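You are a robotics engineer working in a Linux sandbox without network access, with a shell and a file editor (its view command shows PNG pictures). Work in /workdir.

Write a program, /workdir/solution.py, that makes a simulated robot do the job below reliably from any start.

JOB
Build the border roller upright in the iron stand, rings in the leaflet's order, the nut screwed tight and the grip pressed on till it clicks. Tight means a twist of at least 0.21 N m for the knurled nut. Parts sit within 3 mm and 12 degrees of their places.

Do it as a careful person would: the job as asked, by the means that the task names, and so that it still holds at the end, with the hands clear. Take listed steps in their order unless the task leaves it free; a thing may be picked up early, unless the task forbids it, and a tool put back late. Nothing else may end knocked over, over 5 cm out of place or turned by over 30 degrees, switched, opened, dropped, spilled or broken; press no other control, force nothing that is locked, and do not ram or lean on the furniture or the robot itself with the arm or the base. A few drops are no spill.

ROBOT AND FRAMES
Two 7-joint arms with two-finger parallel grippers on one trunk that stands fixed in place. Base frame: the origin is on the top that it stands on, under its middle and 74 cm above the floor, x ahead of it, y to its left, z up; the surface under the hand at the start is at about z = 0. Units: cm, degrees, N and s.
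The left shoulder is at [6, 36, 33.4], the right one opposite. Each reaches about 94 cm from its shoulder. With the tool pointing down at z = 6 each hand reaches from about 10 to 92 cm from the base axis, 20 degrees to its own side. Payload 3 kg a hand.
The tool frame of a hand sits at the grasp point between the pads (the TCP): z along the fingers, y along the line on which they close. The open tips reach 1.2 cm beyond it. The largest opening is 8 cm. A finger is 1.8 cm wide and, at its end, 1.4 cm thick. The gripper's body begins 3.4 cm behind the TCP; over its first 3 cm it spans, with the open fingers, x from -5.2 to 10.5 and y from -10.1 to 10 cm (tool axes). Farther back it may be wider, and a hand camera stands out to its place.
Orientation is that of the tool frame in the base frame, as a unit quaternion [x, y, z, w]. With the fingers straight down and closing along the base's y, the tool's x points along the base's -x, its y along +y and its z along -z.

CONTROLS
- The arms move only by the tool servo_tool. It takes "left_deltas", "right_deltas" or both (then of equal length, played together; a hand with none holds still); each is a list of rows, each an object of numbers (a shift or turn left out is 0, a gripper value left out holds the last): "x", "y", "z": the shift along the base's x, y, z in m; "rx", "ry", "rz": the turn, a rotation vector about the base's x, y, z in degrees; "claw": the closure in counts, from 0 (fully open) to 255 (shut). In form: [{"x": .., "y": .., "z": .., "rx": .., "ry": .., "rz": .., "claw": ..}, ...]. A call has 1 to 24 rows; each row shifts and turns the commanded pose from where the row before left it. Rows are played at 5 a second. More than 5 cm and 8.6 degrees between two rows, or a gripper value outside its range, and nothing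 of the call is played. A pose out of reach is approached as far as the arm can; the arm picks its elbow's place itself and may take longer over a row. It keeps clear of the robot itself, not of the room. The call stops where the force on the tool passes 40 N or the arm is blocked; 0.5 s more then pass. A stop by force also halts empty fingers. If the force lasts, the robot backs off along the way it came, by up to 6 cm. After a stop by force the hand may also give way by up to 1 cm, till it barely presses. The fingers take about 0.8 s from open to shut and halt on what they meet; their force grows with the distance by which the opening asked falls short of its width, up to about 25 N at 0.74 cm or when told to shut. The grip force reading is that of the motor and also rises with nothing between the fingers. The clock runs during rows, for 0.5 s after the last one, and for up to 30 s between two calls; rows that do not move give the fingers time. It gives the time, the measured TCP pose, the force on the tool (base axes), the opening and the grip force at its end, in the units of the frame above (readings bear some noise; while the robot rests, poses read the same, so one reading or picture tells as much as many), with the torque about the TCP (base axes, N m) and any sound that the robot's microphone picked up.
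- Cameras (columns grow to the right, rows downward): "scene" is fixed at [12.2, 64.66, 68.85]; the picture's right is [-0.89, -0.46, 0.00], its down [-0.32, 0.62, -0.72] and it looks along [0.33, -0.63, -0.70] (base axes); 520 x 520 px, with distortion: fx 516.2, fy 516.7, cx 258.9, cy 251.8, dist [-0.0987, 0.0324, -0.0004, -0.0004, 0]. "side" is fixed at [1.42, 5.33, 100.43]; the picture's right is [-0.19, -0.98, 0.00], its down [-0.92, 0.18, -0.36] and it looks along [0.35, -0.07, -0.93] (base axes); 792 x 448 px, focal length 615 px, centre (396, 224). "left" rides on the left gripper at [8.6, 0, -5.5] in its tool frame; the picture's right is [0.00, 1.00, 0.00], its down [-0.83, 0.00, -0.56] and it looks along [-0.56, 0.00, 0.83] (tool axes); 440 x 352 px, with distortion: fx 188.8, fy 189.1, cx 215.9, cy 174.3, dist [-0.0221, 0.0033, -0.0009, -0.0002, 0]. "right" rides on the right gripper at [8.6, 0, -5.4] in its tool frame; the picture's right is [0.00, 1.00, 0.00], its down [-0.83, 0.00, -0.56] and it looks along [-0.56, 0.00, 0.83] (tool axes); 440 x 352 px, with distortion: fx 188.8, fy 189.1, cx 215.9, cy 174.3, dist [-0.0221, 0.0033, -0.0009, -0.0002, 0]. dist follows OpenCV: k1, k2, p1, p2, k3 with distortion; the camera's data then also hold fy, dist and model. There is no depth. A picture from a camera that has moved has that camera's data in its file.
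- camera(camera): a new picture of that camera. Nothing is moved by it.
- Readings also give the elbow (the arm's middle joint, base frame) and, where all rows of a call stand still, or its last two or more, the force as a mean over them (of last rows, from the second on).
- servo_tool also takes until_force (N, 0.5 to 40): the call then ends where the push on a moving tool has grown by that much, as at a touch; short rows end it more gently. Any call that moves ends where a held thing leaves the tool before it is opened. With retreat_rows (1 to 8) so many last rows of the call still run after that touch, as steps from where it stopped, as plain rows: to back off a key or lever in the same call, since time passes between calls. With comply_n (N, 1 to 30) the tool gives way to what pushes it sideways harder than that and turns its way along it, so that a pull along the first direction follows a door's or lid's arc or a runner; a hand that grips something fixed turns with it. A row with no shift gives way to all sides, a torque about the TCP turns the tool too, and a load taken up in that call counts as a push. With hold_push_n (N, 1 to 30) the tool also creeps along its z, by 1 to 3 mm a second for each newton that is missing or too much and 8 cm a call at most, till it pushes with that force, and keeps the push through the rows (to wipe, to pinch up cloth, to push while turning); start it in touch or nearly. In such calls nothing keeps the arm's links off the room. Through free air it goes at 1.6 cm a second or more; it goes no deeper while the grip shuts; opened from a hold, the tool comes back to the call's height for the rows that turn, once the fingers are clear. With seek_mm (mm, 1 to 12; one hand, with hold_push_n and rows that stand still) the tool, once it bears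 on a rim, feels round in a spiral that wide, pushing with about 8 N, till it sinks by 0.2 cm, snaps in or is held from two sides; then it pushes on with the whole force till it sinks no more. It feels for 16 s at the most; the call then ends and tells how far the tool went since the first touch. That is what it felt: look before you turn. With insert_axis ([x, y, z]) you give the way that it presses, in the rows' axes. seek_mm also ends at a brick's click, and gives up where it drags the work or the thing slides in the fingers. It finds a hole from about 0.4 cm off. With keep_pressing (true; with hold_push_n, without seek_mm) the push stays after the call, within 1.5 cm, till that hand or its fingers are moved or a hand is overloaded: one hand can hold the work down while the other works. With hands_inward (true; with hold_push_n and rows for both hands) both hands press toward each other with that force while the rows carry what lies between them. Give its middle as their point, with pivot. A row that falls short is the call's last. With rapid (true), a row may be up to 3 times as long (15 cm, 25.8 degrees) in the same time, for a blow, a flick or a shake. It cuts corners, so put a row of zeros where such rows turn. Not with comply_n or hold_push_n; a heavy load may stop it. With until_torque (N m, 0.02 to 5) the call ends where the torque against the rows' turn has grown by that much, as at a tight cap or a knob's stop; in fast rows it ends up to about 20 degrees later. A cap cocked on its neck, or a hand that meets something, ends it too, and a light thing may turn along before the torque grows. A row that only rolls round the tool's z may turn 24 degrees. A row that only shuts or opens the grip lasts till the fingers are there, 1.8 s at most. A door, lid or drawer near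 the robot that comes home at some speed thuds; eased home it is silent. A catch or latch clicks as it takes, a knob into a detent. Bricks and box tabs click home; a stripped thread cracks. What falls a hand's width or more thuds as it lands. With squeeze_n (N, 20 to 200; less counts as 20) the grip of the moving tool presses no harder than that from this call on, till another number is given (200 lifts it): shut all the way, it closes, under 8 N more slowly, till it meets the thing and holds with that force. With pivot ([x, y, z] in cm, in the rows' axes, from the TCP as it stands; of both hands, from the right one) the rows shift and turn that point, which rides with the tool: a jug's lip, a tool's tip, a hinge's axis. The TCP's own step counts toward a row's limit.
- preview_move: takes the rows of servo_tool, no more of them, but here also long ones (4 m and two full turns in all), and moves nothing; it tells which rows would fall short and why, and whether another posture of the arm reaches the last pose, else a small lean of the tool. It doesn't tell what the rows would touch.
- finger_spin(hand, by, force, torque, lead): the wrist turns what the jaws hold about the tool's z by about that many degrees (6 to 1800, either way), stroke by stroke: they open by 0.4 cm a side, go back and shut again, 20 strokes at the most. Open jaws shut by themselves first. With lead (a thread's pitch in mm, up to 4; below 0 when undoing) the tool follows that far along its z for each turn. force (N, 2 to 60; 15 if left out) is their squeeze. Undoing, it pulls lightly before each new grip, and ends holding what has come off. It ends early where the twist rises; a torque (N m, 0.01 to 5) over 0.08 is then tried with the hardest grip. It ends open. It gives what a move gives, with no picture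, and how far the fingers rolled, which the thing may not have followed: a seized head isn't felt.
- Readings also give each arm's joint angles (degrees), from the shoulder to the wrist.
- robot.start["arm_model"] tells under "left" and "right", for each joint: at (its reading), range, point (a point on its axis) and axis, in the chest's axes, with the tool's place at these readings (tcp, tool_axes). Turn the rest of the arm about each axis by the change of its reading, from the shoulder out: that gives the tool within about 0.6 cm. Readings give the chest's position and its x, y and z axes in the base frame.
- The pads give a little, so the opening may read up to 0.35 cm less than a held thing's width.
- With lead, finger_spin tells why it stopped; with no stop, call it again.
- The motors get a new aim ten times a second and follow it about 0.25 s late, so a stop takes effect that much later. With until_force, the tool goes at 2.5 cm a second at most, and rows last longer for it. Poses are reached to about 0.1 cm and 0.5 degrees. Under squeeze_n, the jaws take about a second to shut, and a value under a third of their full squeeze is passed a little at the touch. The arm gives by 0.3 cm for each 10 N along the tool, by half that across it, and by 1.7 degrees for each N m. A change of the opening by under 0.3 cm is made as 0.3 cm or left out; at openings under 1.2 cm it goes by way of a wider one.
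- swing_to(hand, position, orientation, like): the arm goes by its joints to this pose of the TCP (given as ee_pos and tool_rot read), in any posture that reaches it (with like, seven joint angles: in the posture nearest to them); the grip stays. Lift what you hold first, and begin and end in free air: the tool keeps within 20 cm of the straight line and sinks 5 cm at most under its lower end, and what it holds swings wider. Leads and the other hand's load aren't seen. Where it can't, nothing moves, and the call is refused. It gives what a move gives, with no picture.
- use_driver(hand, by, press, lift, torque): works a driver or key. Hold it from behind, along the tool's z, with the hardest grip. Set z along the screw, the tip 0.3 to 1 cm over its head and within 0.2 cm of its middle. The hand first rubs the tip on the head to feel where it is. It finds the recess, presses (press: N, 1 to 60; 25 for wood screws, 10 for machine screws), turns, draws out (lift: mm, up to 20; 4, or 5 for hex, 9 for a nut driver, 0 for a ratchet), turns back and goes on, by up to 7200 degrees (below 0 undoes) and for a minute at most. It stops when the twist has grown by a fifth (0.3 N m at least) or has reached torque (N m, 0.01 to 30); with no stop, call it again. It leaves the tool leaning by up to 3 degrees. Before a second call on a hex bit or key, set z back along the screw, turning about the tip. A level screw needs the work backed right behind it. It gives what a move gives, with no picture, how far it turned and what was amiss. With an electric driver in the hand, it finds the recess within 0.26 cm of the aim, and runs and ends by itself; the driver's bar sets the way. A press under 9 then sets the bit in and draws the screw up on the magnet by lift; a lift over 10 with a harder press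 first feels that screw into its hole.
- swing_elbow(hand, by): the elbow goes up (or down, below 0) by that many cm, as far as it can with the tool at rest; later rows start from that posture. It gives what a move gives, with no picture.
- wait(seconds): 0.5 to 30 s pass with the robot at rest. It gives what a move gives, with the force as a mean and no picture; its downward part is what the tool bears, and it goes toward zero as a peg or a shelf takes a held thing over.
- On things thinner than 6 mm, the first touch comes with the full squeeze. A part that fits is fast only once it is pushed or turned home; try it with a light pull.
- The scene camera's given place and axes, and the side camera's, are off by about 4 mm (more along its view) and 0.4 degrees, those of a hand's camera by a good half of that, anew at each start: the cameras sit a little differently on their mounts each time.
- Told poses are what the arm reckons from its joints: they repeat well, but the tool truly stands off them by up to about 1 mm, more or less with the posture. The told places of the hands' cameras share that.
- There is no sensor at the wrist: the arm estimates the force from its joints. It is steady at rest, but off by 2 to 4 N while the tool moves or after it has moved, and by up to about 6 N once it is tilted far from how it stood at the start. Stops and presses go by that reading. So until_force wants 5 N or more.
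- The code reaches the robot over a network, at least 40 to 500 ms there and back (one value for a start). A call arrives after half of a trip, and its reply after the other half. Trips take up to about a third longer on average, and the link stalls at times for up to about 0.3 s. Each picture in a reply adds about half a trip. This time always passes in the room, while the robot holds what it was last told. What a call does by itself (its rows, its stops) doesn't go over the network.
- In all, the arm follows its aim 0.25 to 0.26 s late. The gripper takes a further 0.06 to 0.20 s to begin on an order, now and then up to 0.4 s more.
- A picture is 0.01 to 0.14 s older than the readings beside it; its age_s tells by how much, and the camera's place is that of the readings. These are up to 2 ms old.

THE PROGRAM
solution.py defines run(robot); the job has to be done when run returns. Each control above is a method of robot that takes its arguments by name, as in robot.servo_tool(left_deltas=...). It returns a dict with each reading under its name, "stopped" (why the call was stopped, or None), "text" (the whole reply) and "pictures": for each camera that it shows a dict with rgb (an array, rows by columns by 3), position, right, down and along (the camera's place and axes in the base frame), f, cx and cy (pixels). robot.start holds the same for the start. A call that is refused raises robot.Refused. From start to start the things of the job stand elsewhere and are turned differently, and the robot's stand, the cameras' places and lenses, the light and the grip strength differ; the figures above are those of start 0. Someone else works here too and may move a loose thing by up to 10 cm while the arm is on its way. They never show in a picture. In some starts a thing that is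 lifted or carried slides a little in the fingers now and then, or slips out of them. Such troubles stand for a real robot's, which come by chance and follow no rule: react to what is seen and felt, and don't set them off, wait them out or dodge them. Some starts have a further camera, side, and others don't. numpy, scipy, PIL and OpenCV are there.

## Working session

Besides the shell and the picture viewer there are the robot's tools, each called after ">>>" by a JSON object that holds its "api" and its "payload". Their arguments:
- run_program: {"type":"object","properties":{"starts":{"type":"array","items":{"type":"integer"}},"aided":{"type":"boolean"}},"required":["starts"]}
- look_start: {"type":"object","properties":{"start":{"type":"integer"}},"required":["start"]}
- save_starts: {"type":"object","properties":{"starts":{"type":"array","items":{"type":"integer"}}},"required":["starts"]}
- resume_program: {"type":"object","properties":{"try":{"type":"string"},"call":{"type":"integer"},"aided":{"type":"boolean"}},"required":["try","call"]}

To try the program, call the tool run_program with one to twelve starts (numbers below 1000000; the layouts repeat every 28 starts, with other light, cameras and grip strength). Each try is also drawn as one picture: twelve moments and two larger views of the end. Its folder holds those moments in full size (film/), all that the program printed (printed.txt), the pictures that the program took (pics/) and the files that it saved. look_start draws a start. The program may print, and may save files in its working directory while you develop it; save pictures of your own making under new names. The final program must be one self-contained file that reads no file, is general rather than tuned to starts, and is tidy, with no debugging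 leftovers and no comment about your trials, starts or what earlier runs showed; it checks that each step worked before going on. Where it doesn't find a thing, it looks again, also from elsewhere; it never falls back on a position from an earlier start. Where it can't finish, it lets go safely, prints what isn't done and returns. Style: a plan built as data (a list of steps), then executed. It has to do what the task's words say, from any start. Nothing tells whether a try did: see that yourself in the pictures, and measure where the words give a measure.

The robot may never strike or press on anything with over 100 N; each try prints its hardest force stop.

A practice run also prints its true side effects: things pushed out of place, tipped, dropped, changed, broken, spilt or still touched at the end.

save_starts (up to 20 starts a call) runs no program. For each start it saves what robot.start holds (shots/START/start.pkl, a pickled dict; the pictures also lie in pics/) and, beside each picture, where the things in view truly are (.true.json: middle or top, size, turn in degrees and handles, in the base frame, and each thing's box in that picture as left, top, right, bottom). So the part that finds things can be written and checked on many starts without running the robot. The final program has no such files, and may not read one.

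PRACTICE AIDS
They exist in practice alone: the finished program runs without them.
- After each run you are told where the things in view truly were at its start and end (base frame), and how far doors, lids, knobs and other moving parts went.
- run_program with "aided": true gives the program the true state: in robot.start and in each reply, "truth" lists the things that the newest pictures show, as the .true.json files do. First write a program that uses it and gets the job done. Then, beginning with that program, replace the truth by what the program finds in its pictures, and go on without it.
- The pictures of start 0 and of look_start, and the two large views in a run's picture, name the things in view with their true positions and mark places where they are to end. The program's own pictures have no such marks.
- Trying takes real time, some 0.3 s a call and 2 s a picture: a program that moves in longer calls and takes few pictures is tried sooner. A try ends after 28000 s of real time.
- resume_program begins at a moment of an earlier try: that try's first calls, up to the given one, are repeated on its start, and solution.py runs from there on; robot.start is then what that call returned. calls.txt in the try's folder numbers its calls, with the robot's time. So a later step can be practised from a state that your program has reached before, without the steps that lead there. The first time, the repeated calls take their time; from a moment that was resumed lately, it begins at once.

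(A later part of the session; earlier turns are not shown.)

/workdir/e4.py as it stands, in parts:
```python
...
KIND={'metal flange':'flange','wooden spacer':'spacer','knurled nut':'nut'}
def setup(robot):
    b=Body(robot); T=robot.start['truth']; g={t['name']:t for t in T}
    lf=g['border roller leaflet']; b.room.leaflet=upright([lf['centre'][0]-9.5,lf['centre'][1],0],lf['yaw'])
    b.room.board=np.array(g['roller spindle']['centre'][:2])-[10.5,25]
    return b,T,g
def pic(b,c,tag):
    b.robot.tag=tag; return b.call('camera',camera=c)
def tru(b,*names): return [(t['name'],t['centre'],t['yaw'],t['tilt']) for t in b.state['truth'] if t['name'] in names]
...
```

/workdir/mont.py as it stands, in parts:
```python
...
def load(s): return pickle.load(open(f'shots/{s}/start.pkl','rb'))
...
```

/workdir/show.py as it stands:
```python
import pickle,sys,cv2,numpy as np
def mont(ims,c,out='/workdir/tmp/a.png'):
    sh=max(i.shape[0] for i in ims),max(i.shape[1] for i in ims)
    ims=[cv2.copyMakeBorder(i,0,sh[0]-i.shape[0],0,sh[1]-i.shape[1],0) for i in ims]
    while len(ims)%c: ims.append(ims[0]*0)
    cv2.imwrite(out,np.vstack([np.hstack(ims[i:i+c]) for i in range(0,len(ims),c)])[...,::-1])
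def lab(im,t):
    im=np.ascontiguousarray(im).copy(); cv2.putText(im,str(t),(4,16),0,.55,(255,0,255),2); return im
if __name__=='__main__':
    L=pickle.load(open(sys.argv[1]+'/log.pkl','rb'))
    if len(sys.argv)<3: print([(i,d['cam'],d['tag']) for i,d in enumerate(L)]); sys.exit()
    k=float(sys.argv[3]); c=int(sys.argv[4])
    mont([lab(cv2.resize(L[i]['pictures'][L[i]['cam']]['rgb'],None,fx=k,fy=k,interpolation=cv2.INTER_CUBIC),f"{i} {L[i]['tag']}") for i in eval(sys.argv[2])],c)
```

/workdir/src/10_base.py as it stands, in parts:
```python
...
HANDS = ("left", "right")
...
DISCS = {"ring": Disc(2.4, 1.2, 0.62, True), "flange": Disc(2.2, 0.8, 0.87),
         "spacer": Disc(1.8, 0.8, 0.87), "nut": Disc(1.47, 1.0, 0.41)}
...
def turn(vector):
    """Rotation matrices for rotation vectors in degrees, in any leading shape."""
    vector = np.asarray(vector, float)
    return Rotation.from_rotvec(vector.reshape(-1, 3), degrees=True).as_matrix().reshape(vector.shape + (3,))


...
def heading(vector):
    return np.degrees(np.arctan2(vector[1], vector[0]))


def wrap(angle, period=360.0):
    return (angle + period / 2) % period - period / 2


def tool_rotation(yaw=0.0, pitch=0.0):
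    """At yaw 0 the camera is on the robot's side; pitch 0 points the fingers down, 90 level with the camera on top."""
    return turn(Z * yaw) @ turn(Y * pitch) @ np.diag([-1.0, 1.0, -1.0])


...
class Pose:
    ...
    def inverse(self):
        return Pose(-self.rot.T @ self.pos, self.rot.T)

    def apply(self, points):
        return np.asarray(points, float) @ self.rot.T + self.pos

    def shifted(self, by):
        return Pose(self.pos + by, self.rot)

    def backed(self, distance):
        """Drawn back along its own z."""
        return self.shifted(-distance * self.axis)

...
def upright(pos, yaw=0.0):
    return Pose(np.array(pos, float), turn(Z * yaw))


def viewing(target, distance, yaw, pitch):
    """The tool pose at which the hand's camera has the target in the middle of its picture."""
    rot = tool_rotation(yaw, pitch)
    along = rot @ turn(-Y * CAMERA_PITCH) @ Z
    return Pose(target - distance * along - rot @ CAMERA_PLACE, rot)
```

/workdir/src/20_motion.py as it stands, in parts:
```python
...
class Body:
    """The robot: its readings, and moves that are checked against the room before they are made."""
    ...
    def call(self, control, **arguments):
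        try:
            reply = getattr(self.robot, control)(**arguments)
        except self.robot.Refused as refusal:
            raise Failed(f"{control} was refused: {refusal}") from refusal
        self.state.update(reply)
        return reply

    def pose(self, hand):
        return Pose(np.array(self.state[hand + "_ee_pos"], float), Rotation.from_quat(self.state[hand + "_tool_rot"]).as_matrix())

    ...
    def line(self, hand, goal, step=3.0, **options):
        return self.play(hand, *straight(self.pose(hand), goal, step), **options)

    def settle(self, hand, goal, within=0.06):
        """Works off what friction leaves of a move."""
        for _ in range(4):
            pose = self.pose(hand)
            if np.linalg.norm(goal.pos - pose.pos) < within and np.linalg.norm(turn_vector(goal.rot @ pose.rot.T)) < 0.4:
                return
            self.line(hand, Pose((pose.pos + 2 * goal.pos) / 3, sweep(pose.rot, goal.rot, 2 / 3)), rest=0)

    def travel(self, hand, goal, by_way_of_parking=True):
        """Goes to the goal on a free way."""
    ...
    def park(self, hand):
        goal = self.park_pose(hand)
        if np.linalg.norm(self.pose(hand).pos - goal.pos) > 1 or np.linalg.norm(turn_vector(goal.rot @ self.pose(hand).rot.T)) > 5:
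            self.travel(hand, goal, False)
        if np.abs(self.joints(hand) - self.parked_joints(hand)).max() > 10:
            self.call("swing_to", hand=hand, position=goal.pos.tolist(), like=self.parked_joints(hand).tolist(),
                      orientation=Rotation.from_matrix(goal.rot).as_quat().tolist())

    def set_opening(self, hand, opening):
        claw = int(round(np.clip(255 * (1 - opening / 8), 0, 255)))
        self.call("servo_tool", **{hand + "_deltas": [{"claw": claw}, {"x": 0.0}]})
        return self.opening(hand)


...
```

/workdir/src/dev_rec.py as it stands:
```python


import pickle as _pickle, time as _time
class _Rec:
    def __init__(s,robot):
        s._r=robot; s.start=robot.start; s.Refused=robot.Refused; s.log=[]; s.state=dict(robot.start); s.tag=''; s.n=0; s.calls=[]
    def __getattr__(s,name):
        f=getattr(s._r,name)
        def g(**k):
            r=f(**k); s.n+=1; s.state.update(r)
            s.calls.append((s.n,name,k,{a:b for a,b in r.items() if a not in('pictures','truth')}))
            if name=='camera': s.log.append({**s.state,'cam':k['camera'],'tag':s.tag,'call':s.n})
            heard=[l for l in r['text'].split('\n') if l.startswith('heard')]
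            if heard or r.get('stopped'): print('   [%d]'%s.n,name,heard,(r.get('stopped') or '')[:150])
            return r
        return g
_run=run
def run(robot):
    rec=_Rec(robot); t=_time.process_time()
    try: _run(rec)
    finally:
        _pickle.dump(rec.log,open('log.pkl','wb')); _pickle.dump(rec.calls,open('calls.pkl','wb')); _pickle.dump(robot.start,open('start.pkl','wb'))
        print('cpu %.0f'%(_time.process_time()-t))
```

View /workdir/tmp/a.png

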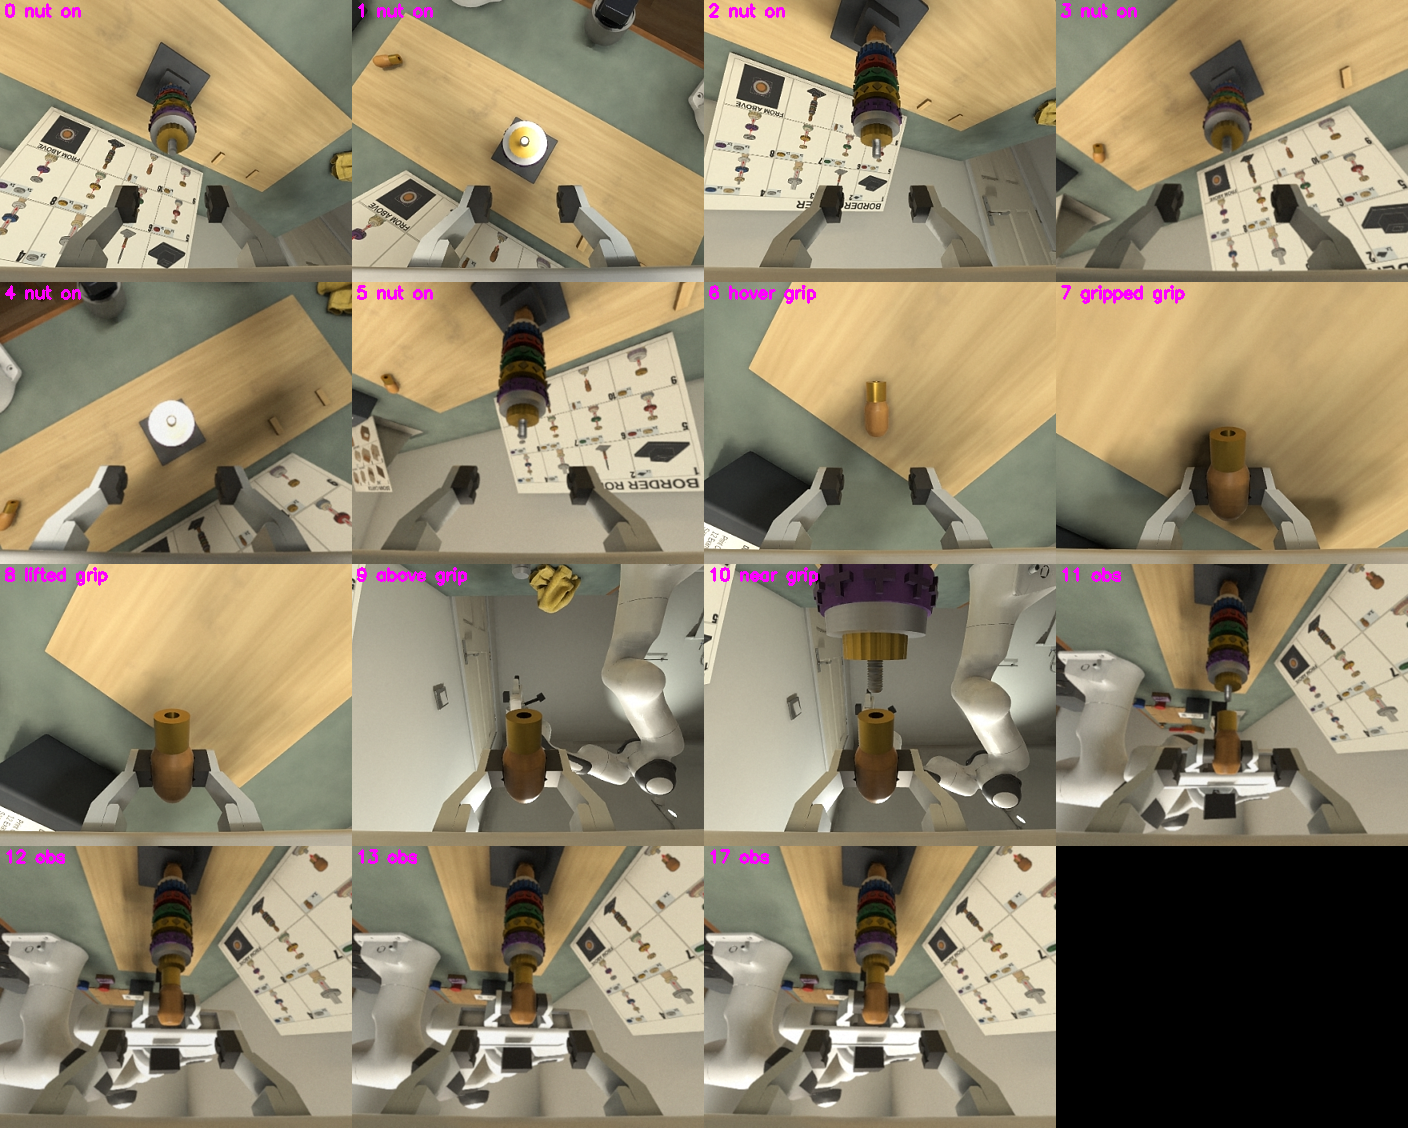

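```bash
cd /workdir && python3 - <<'EOF'
s=open('e4.py').read()
head=s[:s.index("def run(robot):")]
body='''def run(robot):
    b,T,g=setup(robot)
    for h in HANDS: b.line(h,Pose(b.pose(h).pos*[1,1,0]+[0,0,37],b.pose(h).rot))
    for h in HANDS: b.park(h)
    sx,sy,_=g['iron stand']['centre']; syaw=g['iron stand']['yaw']
    P=[t for t in T if t['name'] not in('iron stand','border roller leaflet','roller spindle')]
    tower=[(sx,sy,7,1.6),(sx,sy,3.4,4.4)]
    b.room.things=lambda: tower+[(*u['centre'][:2],max(u['size'])/2,u['foot_top_z'][1]) for u in P]
    sp=np.array(g['roller spindle']['centre']); G=Pose(sp+[0,1.5,0],tool_rotation(90))
    b.set_opening('left',4); b.travel('left',G.backed(10)); pic(b,'left','spindle'); b.line('left',G); b.settle('left',G); b.set_opening('left',0); pic(b,'left','spindle held')
    b.line('left',G.backed(18)); b.load['left']=np.array([(x,0,0,1.4) for x in(-8,-6,-3,4,7,11)])
    U=Pose(np.array([sx,sy,14.]),tool_rotation(90+wrap(syaw,90),90)); b.travel('left',U.shifted(2*Z)); b.line('left',U); b.settle('left',U); pic(b,'left','spindle held')
    print(tru(b,'roller spindle'))
    for yaw,p,d in ((20,-15,15),(70,-15,15),(130,-15,15),(70,-30,17)):
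        try: b.travel('right',viewing(np.array([sx,sy,4.6]),d,yaw,p),False); pic(b,'right','obs')
        except Failed as e: print(yaw,e)
    print('calls',robot.n)
    for dx,dy,dr in [(0,0,0)]+[(k*a,k*c,0) for k in (.05,.1,.15,.2) for a,c in((1,0),(-1,0),(0,1),(0,-1))]+[(0,0,r) for r in(2,-2,4,-4,7,-7)]:
        V=Pose(U.pos+[dx,dy,0],turn(Z*dr)@U.rot); b.line('left',V); b.settle('left',V,.03)
        e=b.pose('left').pos-U.pos
        st=b.line('left',V.shifted(-1.8*Z),step=.3,until_force=6); print((dx,dy,dr),e,'->',b.pose('left').pos-U.pos,b.state['left_force'],tru(b,'roller spindle')[0][1:],'STOP' if st else '')
        b.line('left',Pose(b.pose('left').pos*[1,1,0]+14*Z,b.pose('left').rot))
    pic(b,'right','obs'); pic(b,'left','spindle held')
'''
open('e9.py','w').write(head+body)
s=open('src/dev_rec.py').read()
s=s.replace("if heard or r.get('stopped'):","if heard or (r.get('stopped') and 'changed by as much' not in r['stopped']):")
open('src/dev_rec.py','w').write(s)
EOF
cat src/10_base.py src/20_motion.py e9.py src/dev_rec.py > solution.py
```

```text
(no output)
```

>>> {"api": "run_program", "payload": {"starts": [0], "aided": true}}

```text
start 0: the program ran to its end; ended at 202 s after 176 calls; force stops 0; side effects: roller spindle is still touched; picture: runs/016_start0/film.png
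truly, at the start (base frame, cm): iron stand middle [37.0, -2.0, 2.5], turned -90.0 degrees; roller spindle middle [47.5, 23.0, 2.2], turned -97.0 degrees; metal flange middle [37.2, 16.1, 1.0], turned -170.0 degrees; bar ring middle [46.9, -6.4, 1.2], turned 97.0 degrees; wooden spacer middle [24.2, 30.6, 1.0], turned -148.0 degrees; dot ring middle [17.6, 12.8, 0.6], turned 71.0 degrees; wooden spacer middle [50.3, 5.4, 1.0], turned -49.0 degrees; leaf ring middle [21.4, -11.9, 1.1], turned 56.0 degrees; wooden spacer middle [36.5, -32.7, 1.0], turned -91.0 degrees; diamond ring middle [33.4, 28.5, 1.2], turned -77.0 degrees; wooden spacer middle [37.4, -23.9, 1.0], turned 81.0 degrees; cross ring middle [46.3, -36.3, 1.2], turned 79.0 degrees; metal flange middle [28.9, -32.2, 1.0], turned -122.0 degrees; knurled nut middle [37.0, -18.4, 1.1], turned -1.0 degrees; wooden grip middle [35.1, -40.6, 1.9], turned 129.0 degrees; border roller leaflet middle [64.2, -2.0, 13.3], turned -90.0 degrees
truly, at the end (base frame, cm): iron stand middle [37.0, -2.0, 2.5], turned -90.0 degrees; roller spindle middle [37.0, -2.0, 15.4], turned -97.0 degrees; metal flange middle [37.2, 16.1, 1.0], turned -170.0 degrees; bar ring middle [46.9, -6.4, 1.2], turned 97.0 degrees; wooden spacer middle [24.2, 30.6, 1.0], turned -148.0 degrees; dot ring middle [17.6, 12.8, 0.6], turned 71.0 degrees; wooden spacer middle [50.3, 5.4, 1.0], turned -49.0 degrees; leaf ring middle [21.4, -11.9, 1.1], turned 56.0 degrees; wooden spacer middle [36.5, -32.7, 1.0], turned -91.0 degrees; diamond ring middle [33.4, 28.5, 1.2], turned -77.0 degrees; wooden spacer middle [37.4, -23.9, 1.0], turned 81.0 degrees; cross ring middle [46.3, -36.3, 1.2], turned 79.0 degrees; metal flange middle [28.9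, -32.2, 1.0], turned -122.0 degrees; knurled nut middle [37.0, -18.4, 1.1], turned -1.0 degrees; wooden grip middle [35.1, -40.6, 1.9], turned 129.0 degrees; border roller board middle [37.0, -2.0, 0.8], turned -90.0 degrees
lls 21
(0, 0, 0) [ 0.04  0.02 -0.05] -> [ 0.02  0.04 -1.77] [3.3, -2.0, -0.8] ([37.0, -1.9, 13.7], -90.0, 0) 
(0.05, 0.0, 0) [ 0.05  0.03 -0.02] -> [ 0.06 -0.06 -1.81] [3.0, -2.4, 0.4] ([37.0, -2.0, 13.7], -90.0, 0) 
(-0.05, 0.0, 0) [-0.06 -0.09  0.01] -> [-0.05  0.05 -1.74] [3.5, -3.3, 0.6] ([36.9, -1.9, 13.7], -90.0, 0) 
(0.0, 0.05, 0) [ 0.02  0.   -0.05] -> [-0.03  0.03 -1.78] [4.1, -2.7, 0.5] ([37.0, -1.9, 13.7], -90.0, 0) 
(0.0, -0.05, 0) [ 0.01 -0.01  0.  ] -> [-0.01 -0.13 -0.86] [1.5, -2.5, 0.4] ([37.0, -2.1, 14.6], -90.0, 0) STOP
(0.1, 0.0, 0) [ 0.06  0.   -0.03] -> [ 0.08 -0.02 -1.76] [2.1, -2.5, 0.5] ([37.0, -2.0, 13.7], -90.0, 0) 
(-0.1, 0.0, 0) [-0.04 -0.06 -0.02] -> [-0.06  0.   -1.76] [6.1, -4.0, 2.7] ([36.9, -2.0, 13.7], -90.0, 0) 
(0.0, 0.1, 0) [-0.01  0.15  0.03] -> [ 0.03  0.04 -1.82] [3.4, -4.3, 0.8] ([37.0, -1.9, 13.6], -90.0, 0) 
(0.0, -0.1, 0) [ 0.02 -0.14  0.01] -> [-0.03 -0.06 -0.8 ] [4.9, -2.2, -1.8] ([37.0, -2.0, 14.7], -90.0, 0) STOP
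(0.15, 0.0, 0) [ 0.07  0.02 -0.04] -> [ 0.11 -0.05 -1.79] [1.6, -2.8, 2.1] ([37.1, -2.0, 13.7], -90.0, 0) 
(-0.15, 0.0, 0) [-0.11  0.09  0.04] -> [-0.05 -0.04 -0.86] [3.8, -2.9, -0.9] ([36.9, -2.0, 14.6], -90.0, 0) STOP
(0.0, 0.15, 0) [ 0.    0.13 -0.02] -> [-0.02  0.13 -0.78] [1.7, -3.6, 0.0] ([37.0, -1.8, 14.7], -90.0, 0) STOP
(0.0, -0.15, 0) [ 0.02 -0.21  0.03] -> [ 0.05 -0.15 -0.65] [3.7, -3.3, -0.1] ([37.0, -2.1, 14.8], -90.0, 1) STOP
(0.2, 0.0, 0) [ 0.22 -0.01 -0.01] -> [ 0.13  0.   -0.8 ] [1.4, -1.8, 1.1] ([37.1, -2.0, 14.7], -90.0, 0) STOP
(-0.2, 0.0, 0) [-0.22  0.03 -0.05] -> [-0.12 -0.05 -0.74] [2.9, -1.9, 0.1] ([36.8, -2.0, 14.7], -90.0, 0) STOP
(0.0, 0.2, 0) [0.02 0.2  0.  ] -> [-0.01  0.17 -1.9 ] [4.6, -3.2, 1.2] ([37.0, -1.8, 13.6], -90.0, 1) 
(0.0, -0.2, 0) [-0.01 -0.18 -0.03] -> [ 0.01 -0.17 -0.65] [2.9, -2.4, 1.4] ([37.0, -2.1, 14.8], -90.0, 1) STOP
(0, 0, 2) [-0.01  0.06  0.06] -> [ 0.01 -0.01 -0.8 ] [4.5, -3.5, -1.1] ([37.0, -2.0, 14.7], -88.0, 0) STOP
(0, 0, -2) [-0.02  0.03 -0.03] -> [ 0.   -0.03 -0.77] [1.7, -2.5, 0.6] ([37.0, -2.0, 14.7], -92.0, 0) STOP
(0, 0, 4) [ 0.02 -0.02 -0.03] -> [ 0.02  0.   -0.82] [2.7, -1.4, 1.1] ([37.0, -2.0, 14.6], -86.0, 0) STOP
(0, 0, -4) [-0.03  0.01  0.02] -> [ 0.01 -0.04 -0.84] [3.4, -2.9, 3.0] ([37.0, -2.0, 14.6], -94.0, 0) STOP
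(0, 0, 7) [ 0.01 -0.02 -0.05] -> [ 0.02 -0.02 -0.78] [3.4, -3.6, 1.1] ([37.0, -2.0, 14.7], -83.0, 0) STOP
(0, 0, -7) [ 0.04 -0.02  0.02] -> [ 0.04 -0.05 -0.79] [3.1, -1.8, 2.8] ([37.0, -2.0, 14.7], -97.0, 0) STOP
cpu 3
```

```bash
cd /workdir && cat > e10.py <<'EOF'
np.set_printoptions(precision=2,suppress=True,linewidth=200)
def pic(b,c,tag):
    b.robot.tag=tag; return b.call('camera',camera=c)
def tru(b,*names): return [(t['centre'],t['yaw'],t['tilt']) for t in b.state['truth'] if t['name'] in names]
def short(r): return ' | '.join(l for l in r['text'].split('\n') if not l.startswith(('left','chest','right')))
def run(robot):
    robot.start['arm_model']=_pickle.load(open('/workdir/runs/016_start0/start.pkl','rb'))['arm_model']
    robot.start.update(robot.wait(seconds=.5))
    b=Body(robot); h='left'
    U=Pose(np.array([37,-2,14.]),tool_rotation(90,90))
    for dx,dy,dr in [(.15,0,0),(0,-.15,0),(-.2,.1,0),(0.1,.1,1),(0,0,2),(0,0,-2),(.1,-.1,3),(.3,0,0),(0,0,5)]:
        V=Pose(U.pos+[dx,dy,0],turn(Z*dr)@U.rot); b.line('left',V); b.settle('left',V,.03)
        st=b.line('left',V.shifted(-1.8*Z),step=.3,until_force=6); z=b.pose(h).pos-U.pos
        if st:
            r=b.call('servo_tool',left_deltas=[{'x':0.}]*3,hold_push_n=8,seek_mm=4,insert_axis=[0,0,-1]); print((dx,dy,dr),z,'->',b.pose(h).pos-U.pos,tru(b,'roller spindle'),short(r))
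        else: print((dx,dy,dr),'in')
        b.line('left',Pose(b.pose('left').pos*[1,1,0]+14*Z,b.pose('left').rot))
EOF
cat src/10_base.py src/20_motion.py e10.py src/dev_rec.py > solution.py; python3 show.py runs/016_start0; python3 show.py runs/016_start0 "[1,2,3,4,5,6]" 1.1 3
```

```text
[(0, 'left', 'spindle'), (1, 'left', 'spindle held'), (2, 'left', 'spindle held'), (3, 'right', 'obs'), (4, 'right', 'obs'), (5, 'left', 'spindle held')]Traceback (most recent call last):
  File "/workdir/show.py", line 13, in <module>
    mont([lab(cv2.resize(L[i]['pictures'][L[i]['cam']]['rgb'],None,fx=k,fy=k,interpolation=cv2.INTER_CUBIC),f"{i} {L[i]['tag']}") for i in eval(sys.argv[2])],c)
                         ~^^^
IndexError: list index out of range
```

>>> {"api": "resume_program", "payload": {"try": "016_start0", "call": 21, "aided": true}}

```text
start 0: the program ran to its end; ended at 175 s after 67 calls; force stops 0; side effects: roller spindle is still touched; picture: runs/017_start0/film.png
truly, at the start (base frame, cm): iron stand middle [37.0, -2.0, 2.5], turned -90.0 degrees; roller spindle middle [47.5, 23.0, 2.2], turned -97.0 degrees; metal flange middle [37.2, 16.1, 1.0], turned -170.0 degrees; bar ring middle [46.9, -6.4, 1.2], turned 97.0 degrees; wooden spacer middle [24.2, 30.6, 1.0], turned -148.0 degrees; dot ring middle [17.6, 12.8, 0.6], turned 71.0 degrees; wooden spacer middle [50.3, 5.4, 1.0], turned -49.0 degrees; leaf ring middle [21.4, -11.9, 1.1], turned 56.0 degrees; wooden spacer middle [36.5, -32.7, 1.0], turned -91.0 degrees; diamond ring middle [33.4, 28.5, 1.2], turned -77.0 degrees; wooden spacer middle [37.4, -23.9, 1.0], turned 81.0 degrees; cross ring middle [46.3, -36.3, 1.2], turned 79.0 degrees; metal flange middle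 [28.9, -32.2, 1.0], turned -122.0 degrees; knurled nut middle [37.0, -18.4, 1.1], turned -1.0 degrees; wooden grip middle [35.1, -40.6, 1.9], turned 129.0 degrees; border roller leaflet middle [64.2, -2.0, 13.3], turned -90.0 degrees
truly, at the end (base frame, cm): iron stand middle [37.2, -1.9, 2.5], turned -91.0 degrees; roller spindle middle [37.6, -2.7, 15.7], turned -90.0 degrees; metal flange middle [37.2, 16.1, 1.0], turned -170.0 degrees; bar ring middle [46.9, -6.4, 1.2], turned 97.0 degrees; wooden spacer middle [24.2, 30.6, 1.0], turned -148.0 degrees; dot ring middle [17.6, 12.8, 0.6], turned 71.0 degrees; wooden spacer middle [50.3, 5.4, 1.0], turned -49.0 degrees; leaf ring middle [21.4, -11.9, 1.1], turned 56.0 degrees; wooden spacer middle [36.5, -32.7, 1.0], turned -90.0 degrees; diamond ring middle [33.4, 28.5, 1.2], turned -76.0 degrees; wooden spacer middle [37.4, -23.9, 1.0], turned 81.0 degrees; cross ring middle [46.3, -36.3, 1.2], turned 80.0 degrees; metal flange middle [28.9, -32.2, 1.0], turned -122.0 degrees; knurled nut middle [37.0, -18.4, 1.1], turned -1.0 degrees; wooden grip middle [35.3, -40.5, 1.9], turned 40.0 degrees; border roller board middle [37.0, -2.0, 0.8], turned -90.0 degrees
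): it sank and bears again, or is held from two sides; the commanded pose is now the measured one
(0, -0.15, 0) in
(-0.2, 0.1, 0) [-0.15  0.07 -0.82] -> [ 0.45  0.2  -3.44] [([37.5, -1.8, 12.1], -90.0, 2)] clock: 90.3 | the left tool went since the first touch: [0.57, 0.16, -0.06]
   [30] servo_tool [] stopped in row 3 (left hand): it sank and bears again, or is held from two sides; the commanded pose is now the measured one
(0.1, 0.1, 1) [ 0.15  0.04 -0.85] -> [ 0.28  0.06 -3.45] [([37.3, -1.9, 12.1], -89.0, 0)] clock: 101.4 | the left tool went since the first touch: [0.08, -0.01, -2.56] | stopped in row 3 (left hand): it sank and bears again, or is held from two sides; the commanded pose is now the measured one
   [35] servo_tool [] stopped in row 3 (left hand): it sank and bears again, or is held from two sides; the commanded pose is now the measured one
(0, 0, 2) [ 0.06 -0.05 -0.73] -> [ 0.34  0.01 -3.44] [([37.3, -2.0, 12.1], -90.0, 1)] clock: 112.0 | the left tool went since the first touch: [0.22, -0.02, -2.62] | stopped in row 3 (left hand): it sank and bears again, or is held from two sides; the commanded pose is now the measured one
   [43] servo_tool [] stopped in row 3 (left hand): it sank and bears again, or is held from two sides; the commanded pose is now the measured one
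(0, 0, -2) [-0.01  0.02 -0.66] -> [ 0.25  0.01 -3.44] [([37.2, -2.0, 12.1], -91.0, 0)] clock: 124.4 | the left tool went since the first touch: [0.16, 0.02, -2.59] | stopped in row 3 (left hand): it sank and bears again, or is held from two sides; the commanded pose is now the measured one
   [51] servo_tool [] stopped in row 3 (left hand): it sank and bears again, or is held from two sides; the commanded pose is now the measured one
(0.1, -0.1, 3) [ 0.12 -0.13 -0.75] -> [ 0.36 -0.11 -3.44] [([37.3, -2.2, 12.1], -91.0, 2)] clock: 141.3 | the left tool went since the first touch: [0.2, -0.01, -2.6] | stopped in row 3 (left hand): it sank and bears again, or is held from two sides; the commanded pose is now the measured one
(0.3, 0, 0) in
   [66] servo_tool [] stopped in row 3 (left hand): it sank and bears again, or is held from two sides; the commanded pose is now the measured one
(0, 0, 5) [ 0.07  0.02 -0.78] -> [ 0.56 -0.62 -1.88] [([37.6, -2.7, 13.8], -90.0, 5)] clock: 173.7 | the left tool went since the first touch: [0.47, -0.59, -1.06] | stopped in row 3 (left hand): it sank and bears again, or is held from two sides; the commanded pose is now the measured one
cpu 0
```

View /workdir/tmp/a.png

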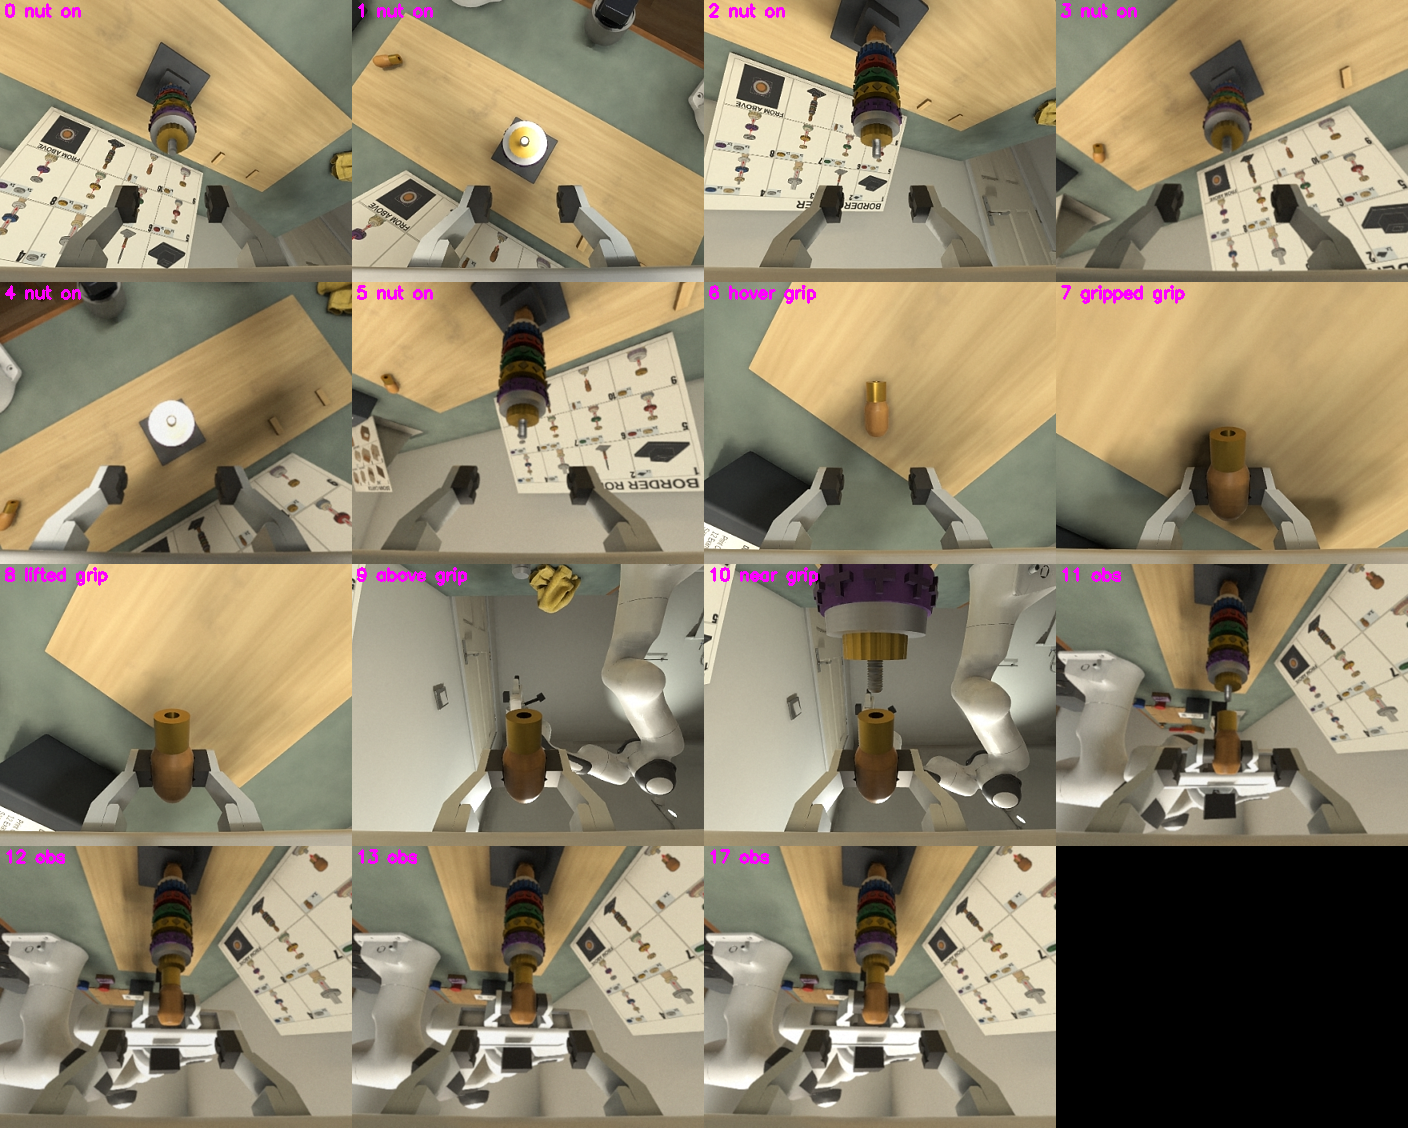

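```bash
cd /workdir && python3 - <<'EOF'
s=open('e4.py').read()
head=s[:s.index("def run(robot):")]
body='''def short(r): return ' | '.join(l[:70] for l in r['text'].split('\\n') if not l.startswith(('left','chest','right','clock')))
def run(robot):
    b,T,g=setup(robot)
    for h in HANDS: b.line(h,Pose(b.pose(h).pos*[1,1,0]+[0,0,37],b.pose(h).rot))
    for h in HANDS: b.park(h)
    sx,sy,_=g['iron stand']['centre']; syaw=g['iron stand']['yaw']
    P=[t for t in T if t['name'] not in('iron stand','border roller leaflet','roller spindle')]
    tower=[(sx,sy,7,1.6),(sx,sy,3.4,4.4)]
    b.room.things=lambda: tower+[(*u['centre'][:2],max(u['size'])/2,u['foot_top_z'][1]) for u in P]
    sp=np.array(g['roller spindle']['centre']); G=Pose(sp+[0,1.5,0],tool_rotation(90))
    b.set_opening('left',4); b.travel('left',G.backed(10)); b.line('left',G); b.settle('left',G); b.set_opening('left',0)
    b.line('left',G.backed(18)); b.load['left']=np.array([(x,0,0,1.4) for x in(-8,-6,-3,4,7,11)])
    U=Pose(np.array([sx,sy,14.]),tool_rotation(90+wrap(syaw,90),90)); b.travel('left',U.shifted(2*Z)); b.line('left',U); b.settle('left',U)
    b.line('left',U.shifted(-4*Z),step=.3,until_force=7)
    if b.pose('left').pos[2]>11.5: b.call('servo_tool',left_deltas=[{'x':0.}]*3,hold_push_n=8,seek_mm=4,insert_axis=[0,0,-1])
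    b.set_opening('left',4); b.load['left']=np.zeros((0,4)); b.line('left',b.pose('left').backed(8)); tower+=[(sx,sy,1.5,9.2),(sx,sy,.9,22.6)]
    for y,p,d in ((-60,-20,14),(0,-20,14),(-30,10,13),(-30,-30,22)):
        try: b.travel('left',viewing(np.array([sx,sy,20.]),d,y,p)); pic(b,'left','bare')
        except Failed: pass
    b.park('left'); print(tru(b,'roller spindle'))
    h='right'
    def pick(name,yaw):
        t=[u for u in P if u['name']==name][0]; P.remove(t); d=DISCS[KIND.get(name,'ring')]
        D=upright([*t['centre'][:2],t['centre'][2]-d.thickness/2],t['yaw']); G=Pose(D.pos+1.35*Z,tool_rotation(yaw))
        b.set_opening(h,2*d.radius+1.6); b.travel(h,G.backed(7)); b.line(h,G); b.settle(h,G); H=b.pose(h).inverse()@D
        b.set_opening(h,0); b.line(h,G.backed(7)); return Pose(H.pos*[1,0,1],H.rot)
    def choose(H,z):
        opts=[upright([sx,sy,z],syaw+90*i)@H.inverse() for i in range(4)]
        return min(opts,key=lambda o:abs(wrap(heading(-o.rot[:,0])-35)))
    for name,errs,py in (('cross ring',(40,25,15,10,6,3),30),('bar ring',(-10,-7,-5,-3),60),('leaf ring',(6,4,2),0)):
        H=pick(name,py); O=choose(H,18.2); b.travel(h,O.shifted(7*Z))
        for k,e in enumerate(errs):
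            V=Pose(O.pos,turn(Z*e)@O.rot)
            if k==0: b.line(h,V.shifted(5*Z)); b.settle(h,V.shifted(5*Z)); b.line(h,V,step=.5,until_force=6)
            else: b.set_opening(h,0); b.line(h,Pose(b.pose(h).pos,V.rot))
            z=b.pose(h).pos[2]-1.35; b.set_opening(h,6.2); b.call('wait',seconds=1); pic(b,h,'released'); t=tru(b,name)[0]; print(name,e,'bottom %.2f'%z,t[1:])
            if t[1][2]<18: break
        b.line(h,O.shifted(11*Z))
    H=pick('knurled nut',40); O=upright([sx,sy,23.],0)@H.inverse(); b.travel(h,O.shifted(4*Z)); b.line(h,O)
    for dx,dy,tl in [(0,0,0),(.05,0,0),(-.1,0,0),(0,.1,0),(.15,0,0),(0,-.2,0),(.2,.2,0),(0,0,3),(0,0,6)]:
        V=Pose(O.pos+[dx,dy,0],turn(X*tl)@O.rot); V=V.shifted(O.apply(H.pos)+[dx,dy,0]-V.apply(H.pos)); b.line(h,V); b.settle(h,V,.03); e=b.pose(h).pos-V.pos
        b.line(h,V.shifted(-2.6*Z),step=.3,until_force=5); print('nut',(dx,dy,tl),e,b.pose(h).pos-O.pos,tru(b,'knurled nut')[0][1:])
        if b.pose(h).pos[2]-O.pos[2]>-1:
            r=b.call('servo_tool',right_deltas=[{'x':0.}]*3,hold_push_n=6,seek_mm=4); print('    seek',b.pose(h).pos-O.pos,tru(b,'knurled nut','roller spindle'),short(r))
        b.line(h,Pose(b.pose(h).pos*[1,1,0]+O.pos[2]*Z,b.pose(h).rot),step=1.)
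'''
open('e11.py','w').write(head+body)
EOF
cat src/10_base.py src/20_motion.py e11.py src/dev_rec.py > solution.py
```

```text
(no output)
```

>>> {"api": "run_program", "payload": {"starts": [0], "aided": true}}

```text
start 0: the program crashed; ended at 94 s after 48 calls; force stops 2, the hardest at 84 N; side effects: none; picture: runs/018_start0/film.png
truly, at the start (base frame, cm): iron stand middle [37.0, -2.0, 2.5], turned -90.0 degrees; roller spindle middle [47.5, 23.0, 2.2], turned -97.0 degrees; metal flange middle [37.2, 16.1, 1.0], turned -170.0 degrees; bar ring middle [46.9, -6.4, 1.2], turned 97.0 degrees; wooden spacer middle [24.2, 30.6, 1.0], turned -148.0 degrees; dot ring middle [17.6, 12.8, 0.6], turned 71.0 degrees; wooden spacer middle [50.3, 5.4, 1.0], turned -49.0 degrees; leaf ring middle [21.4, -11.9, 1.1], turned 56.0 degrees; wooden spacer middle [36.5, -32.7, 1.0], turned -91.0 degrees; diamond ring middle [33.4, 28.5, 1.2], turned -77.0 degrees; wooden spacer middle [37.4, -23.9, 1.0], turned 81.0 degrees; cross ring middle [46.3, -36.3, 1.2], turned 79.0 degrees; metal flange middle [28.9, -32.2, 1.0], turned -122.0 degrees; knurled nut middle [37.0, -18.4, 1.1], turned -1.0 degrees; wooden grip middle [35.1, -40.6, 1.9], turned 129.0 degrees; border roller leaflet middle [64.2, -2.0, 13.3], turned -90.0 degrees
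truly, at the end (base frame, cm): iron stand middle [37.0, -2.0, 2.5], turned -90.0 degrees; roller spindle middle [37.0, -2.0, 12.1], turned -90.0 degrees; metal flange middle [37.2, 16.1, 1.0], turned -170.0 degrees; bar ring middle [46.9, -6.4, 1.2], turned 97.0 degrees; wooden spacer middle [24.2, 30.6, 1.0], turned -148.0 degrees; dot ring middle [17.6, 12.8, 0.6], turned 71.0 degrees; wooden spacer middle [50.3, 5.4, 1.0], turned -49.0 degrees; leaf ring middle [21.4, -11.9, 1.1], turned 56.0 degrees; wooden spacer middle [36.5, -32.7, 1.0], turned -91.0 degrees; diamond ring middle [33.4, 28.5, 1.2], turned -77.0 degrees; wooden spacer middle [37.4, -23.9, 1.0], turned 81.0 degrees; cross ring middle [47.2, -38.6, 1.2], turned 80.0 degrees; metal flange middle [28.9, -32.2, 1.0], turned -122.0 degrees; knurled nut middle [37.0, -18.4, 1.1], turned -1.0 degrees; wooden grip middle [35.1, -40.6, 1.9], turned 137.0 degrees; address label middle [28.5, -61.5, 7.5], turned -90.0 degrees
[('roller spindle', [37.0, -2.0, 12.1], -90.0, 0)]
   [33] servo_tool [] stopped in row 4 (right hand): the force on the tool passed its limit at 84 N (the readings are from after the stop); the commanded pose is now the me
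   [35] servo_tool [] stopped in row 1 (right hand): the force on the tool passed its limit at 41 N (the readings are from after the stop); the commanded pose is now the me
cross ring 40 bottom 22.49 ([47.2, -38.6, 1.2], 80.0, 0)
cpu 3
Traceback (most recent call last):
  File "solution.py", line 536, in run
    try: _run(rec)
         ~~~~^^^^^
  File "solution.py", line 502, in run
    H=pick(name,py); O=choose(H,18.2); b.travel(h,O.shifted(7*Z))
  File "solution.py", line 496, in pick
    b.set_opening(h,2*d.radius+1.6); b.travel(h,G.backed(7)); b.line(h,G); b.settle(h,G); H=b.pose(h).inverse()@D
                                     ~~~~~~~~^^^^^^^^^^^^^^^
  File "solution.py", line 426, in travel
    return self.travel(hand, goal, False)
           ~~~~~~~~~~~^^^^^^^^^^^^^^^^^^^
  File "solution.py", line 428, in travel
    raise Failed(f"no free way for the {hand} hand")
<run_path>.Failed: no free way for the right hand
```

```bash
cd /workdir; cut -c1-260 $(ls -d runs/*/ | tail -1)printed.txt
```

```text
[('roller spindle', [37.0, -2.0, 12.1], -90.0, 0)]
   [33] servo_tool [] stopped in row 4 (right hand): the force on the tool passed its limit at 84 N (the readings are from after the stop); the commanded pose is now the me
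   [35] servo_tool [] stopped in row 1 (right hand): the force on the tool passed its limit at 41 N (the readings are from after the stop); the commanded pose is now the me
cross ring 40 bottom 22.49 ([47.2, -38.6, 1.2], 80.0, 0)
cpu 3
Traceback (most recent call last):
  File "solution.py", line 536, in run
    try: _run(rec)
         ~~~~^^^^^
  File "solution.py", line 502, in run
    H=pick(name,py); O=choose(H,18.2); b.travel(h,O.shifted(7*Z))
  File "solution.py", line 496, in pick
    b.set_opening(h,2*d.radius+1.6); b.travel(h,G.backed(7)); b.line(h,G); b.settle(h,G); H=b.pose(h).inverse()@D
                                     ~~~~~~~~^^^^^^^^^^^^^^^
  File "solution.py", line 426, in travel
    return self.travel(hand, goal, False)
           ~~~~~~~~~~~^^^^^^^^^^^^^^^^^^^
  File "solution.py", line 428, in travel
    raise Failed(f"no free way for the {hand} hand")
<run_path>.Failed: no free way for the right hand
```

```bash
cd /workdir && python3 - <<'EOF'
import pickle
C=pickle.load(open('runs/018_start0/calls.pkl','rb'))
for n,name,k,r in C[28:38]:
    print(n,name,len(k.get('right_deltas',[])),r['clock'],r.get('right_ee_pos'),r.get('right_force'),r.get('right_width'),(r['stopped'] or '')[:300])
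EOF
ls runs/018_start0/film
```

```text
29 servo_tool 0 60.5 [39.94, -45.99, 36.03] [-0.3, -1.5, 0.6] 8.0 
30 swing_to 0 61.8 [39.94, -45.99, 36.03] [-1.0, -1.4, 0.8] 8.0 
31 servo_tool 2 63.0 [39.94, -45.99, 36.03] [-0.9, -1.4, 0.7] 6.39 
32 servo_tool 11 66.0 [46.27, -36.22, 8.88] [-0.7, -2.6, 2.4] 6.39 
33 servo_tool 4 67.5 [46.38, -36.26, 3.01] [-1.2, 0.2, 1.1] 6.39 stopped in row 4 (right hand): the force on the tool passed its limit at 84 N (the readings are from after the stop); the commanded pose is now the measured one
34 servo_tool 1 68.3 [46.42, -36.31, 2.9] [-3.8, 2.0, 18.0] 6.32 
35 servo_tool 1 69.2 [46.46, -36.28, 2.94] [-2.1, -0.7, 4.1] 6.39 stopped in row 1 (right hand): the force on the tool passed its limit at 41 N (the readings are from after the stop); the commanded pose is now the measured one
36 servo_tool 1 70.1 [46.45, -36.33, 2.9] [-3.2, -0.5, 15.1] 6.39 
37 servo_tool 1 71.0 [46.45, -36.33, 2.84] [-7.1, -1.3, 32.4] 6.35 
38 servo_tool 2 72.8 [46.81, -36.64, 2.94] [4.5, -10.5, 32.3] 0.0 
00_0s.png
01_6s.png
02_18s.png
03_27s.png
04_32s.png
05_46s.png
06_54s.png
07_66s.png
08_73s.png
09_78s.png
10_94s.png
11_94s.png
```

```bash
cd /workdir && python3 - <<'EOF'
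import cv2
from show import *
ims=[cv2.imread(f'runs/018_start0/film/{n}.png')[...,::-1] for n in ('06_54s','07_66s','08_73s')]
print(ims[0].shape)
mont([cv2.resize(i,None,fx=520/i.shape[1],fy=520/i.shape[1]) for i in ims],3)
EOF
```

```text
(400, 640, 3)
```

View /workdir/tmp/a.png

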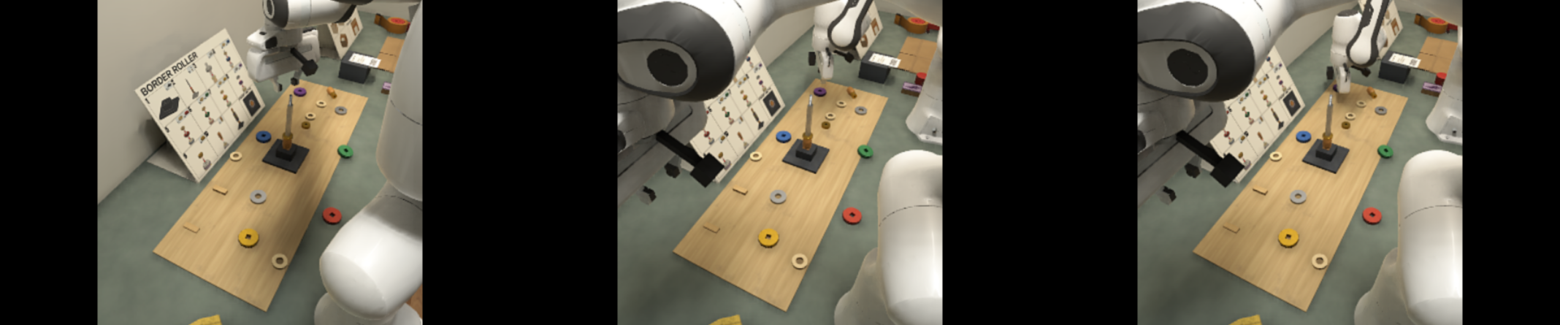

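```bash
cd /workdir && python3 - <<'EOF'
s=open('e11.py').read()
s=s.replace("""        b.set_opening(h,2*d.radius+1.6); b.travel(h,G.backed(7)); b.line(h,G); b.settle(h,G); H=b.pose(h).inverse()@D
""","""        b.set_opening(h,2*d.radius+1.6); b.travel(h,G.backed(12)); pic(b,h,'hover'); print(name,t['centre'],tru(b,name)); b.line(h,G.backed(5)); pic(b,h,'hover')
        t=[u for u in b.state['truth'] if u['name']==name][0]; print(t['centre'])
        D=upright([*t['centre'][:2],t['centre'][2]-d.thickness/2],t['yaw']); G=Pose(D.pos+1.35*Z,tool_rotation(yaw))
        b.line(h,G.backed(3)); b.settle(h,G.backed(3)); b.line(h,G,step=.5,until_force=6); H=b.pose(h).inverse()@D
""").replace("('bar ring',(-10,-7,-5,-3),60),('leaf ring',(6,4,2),0)","('leaf ring',(-10,-7,-5,-3),-40),('dot ring',(6,4,2),60)")
open('e11.py','w').write(s)
EOF
cat src/10_base.py src/20_motion.py e11.py src/dev_rec.py > solution.py
```

```text
(no output)
```

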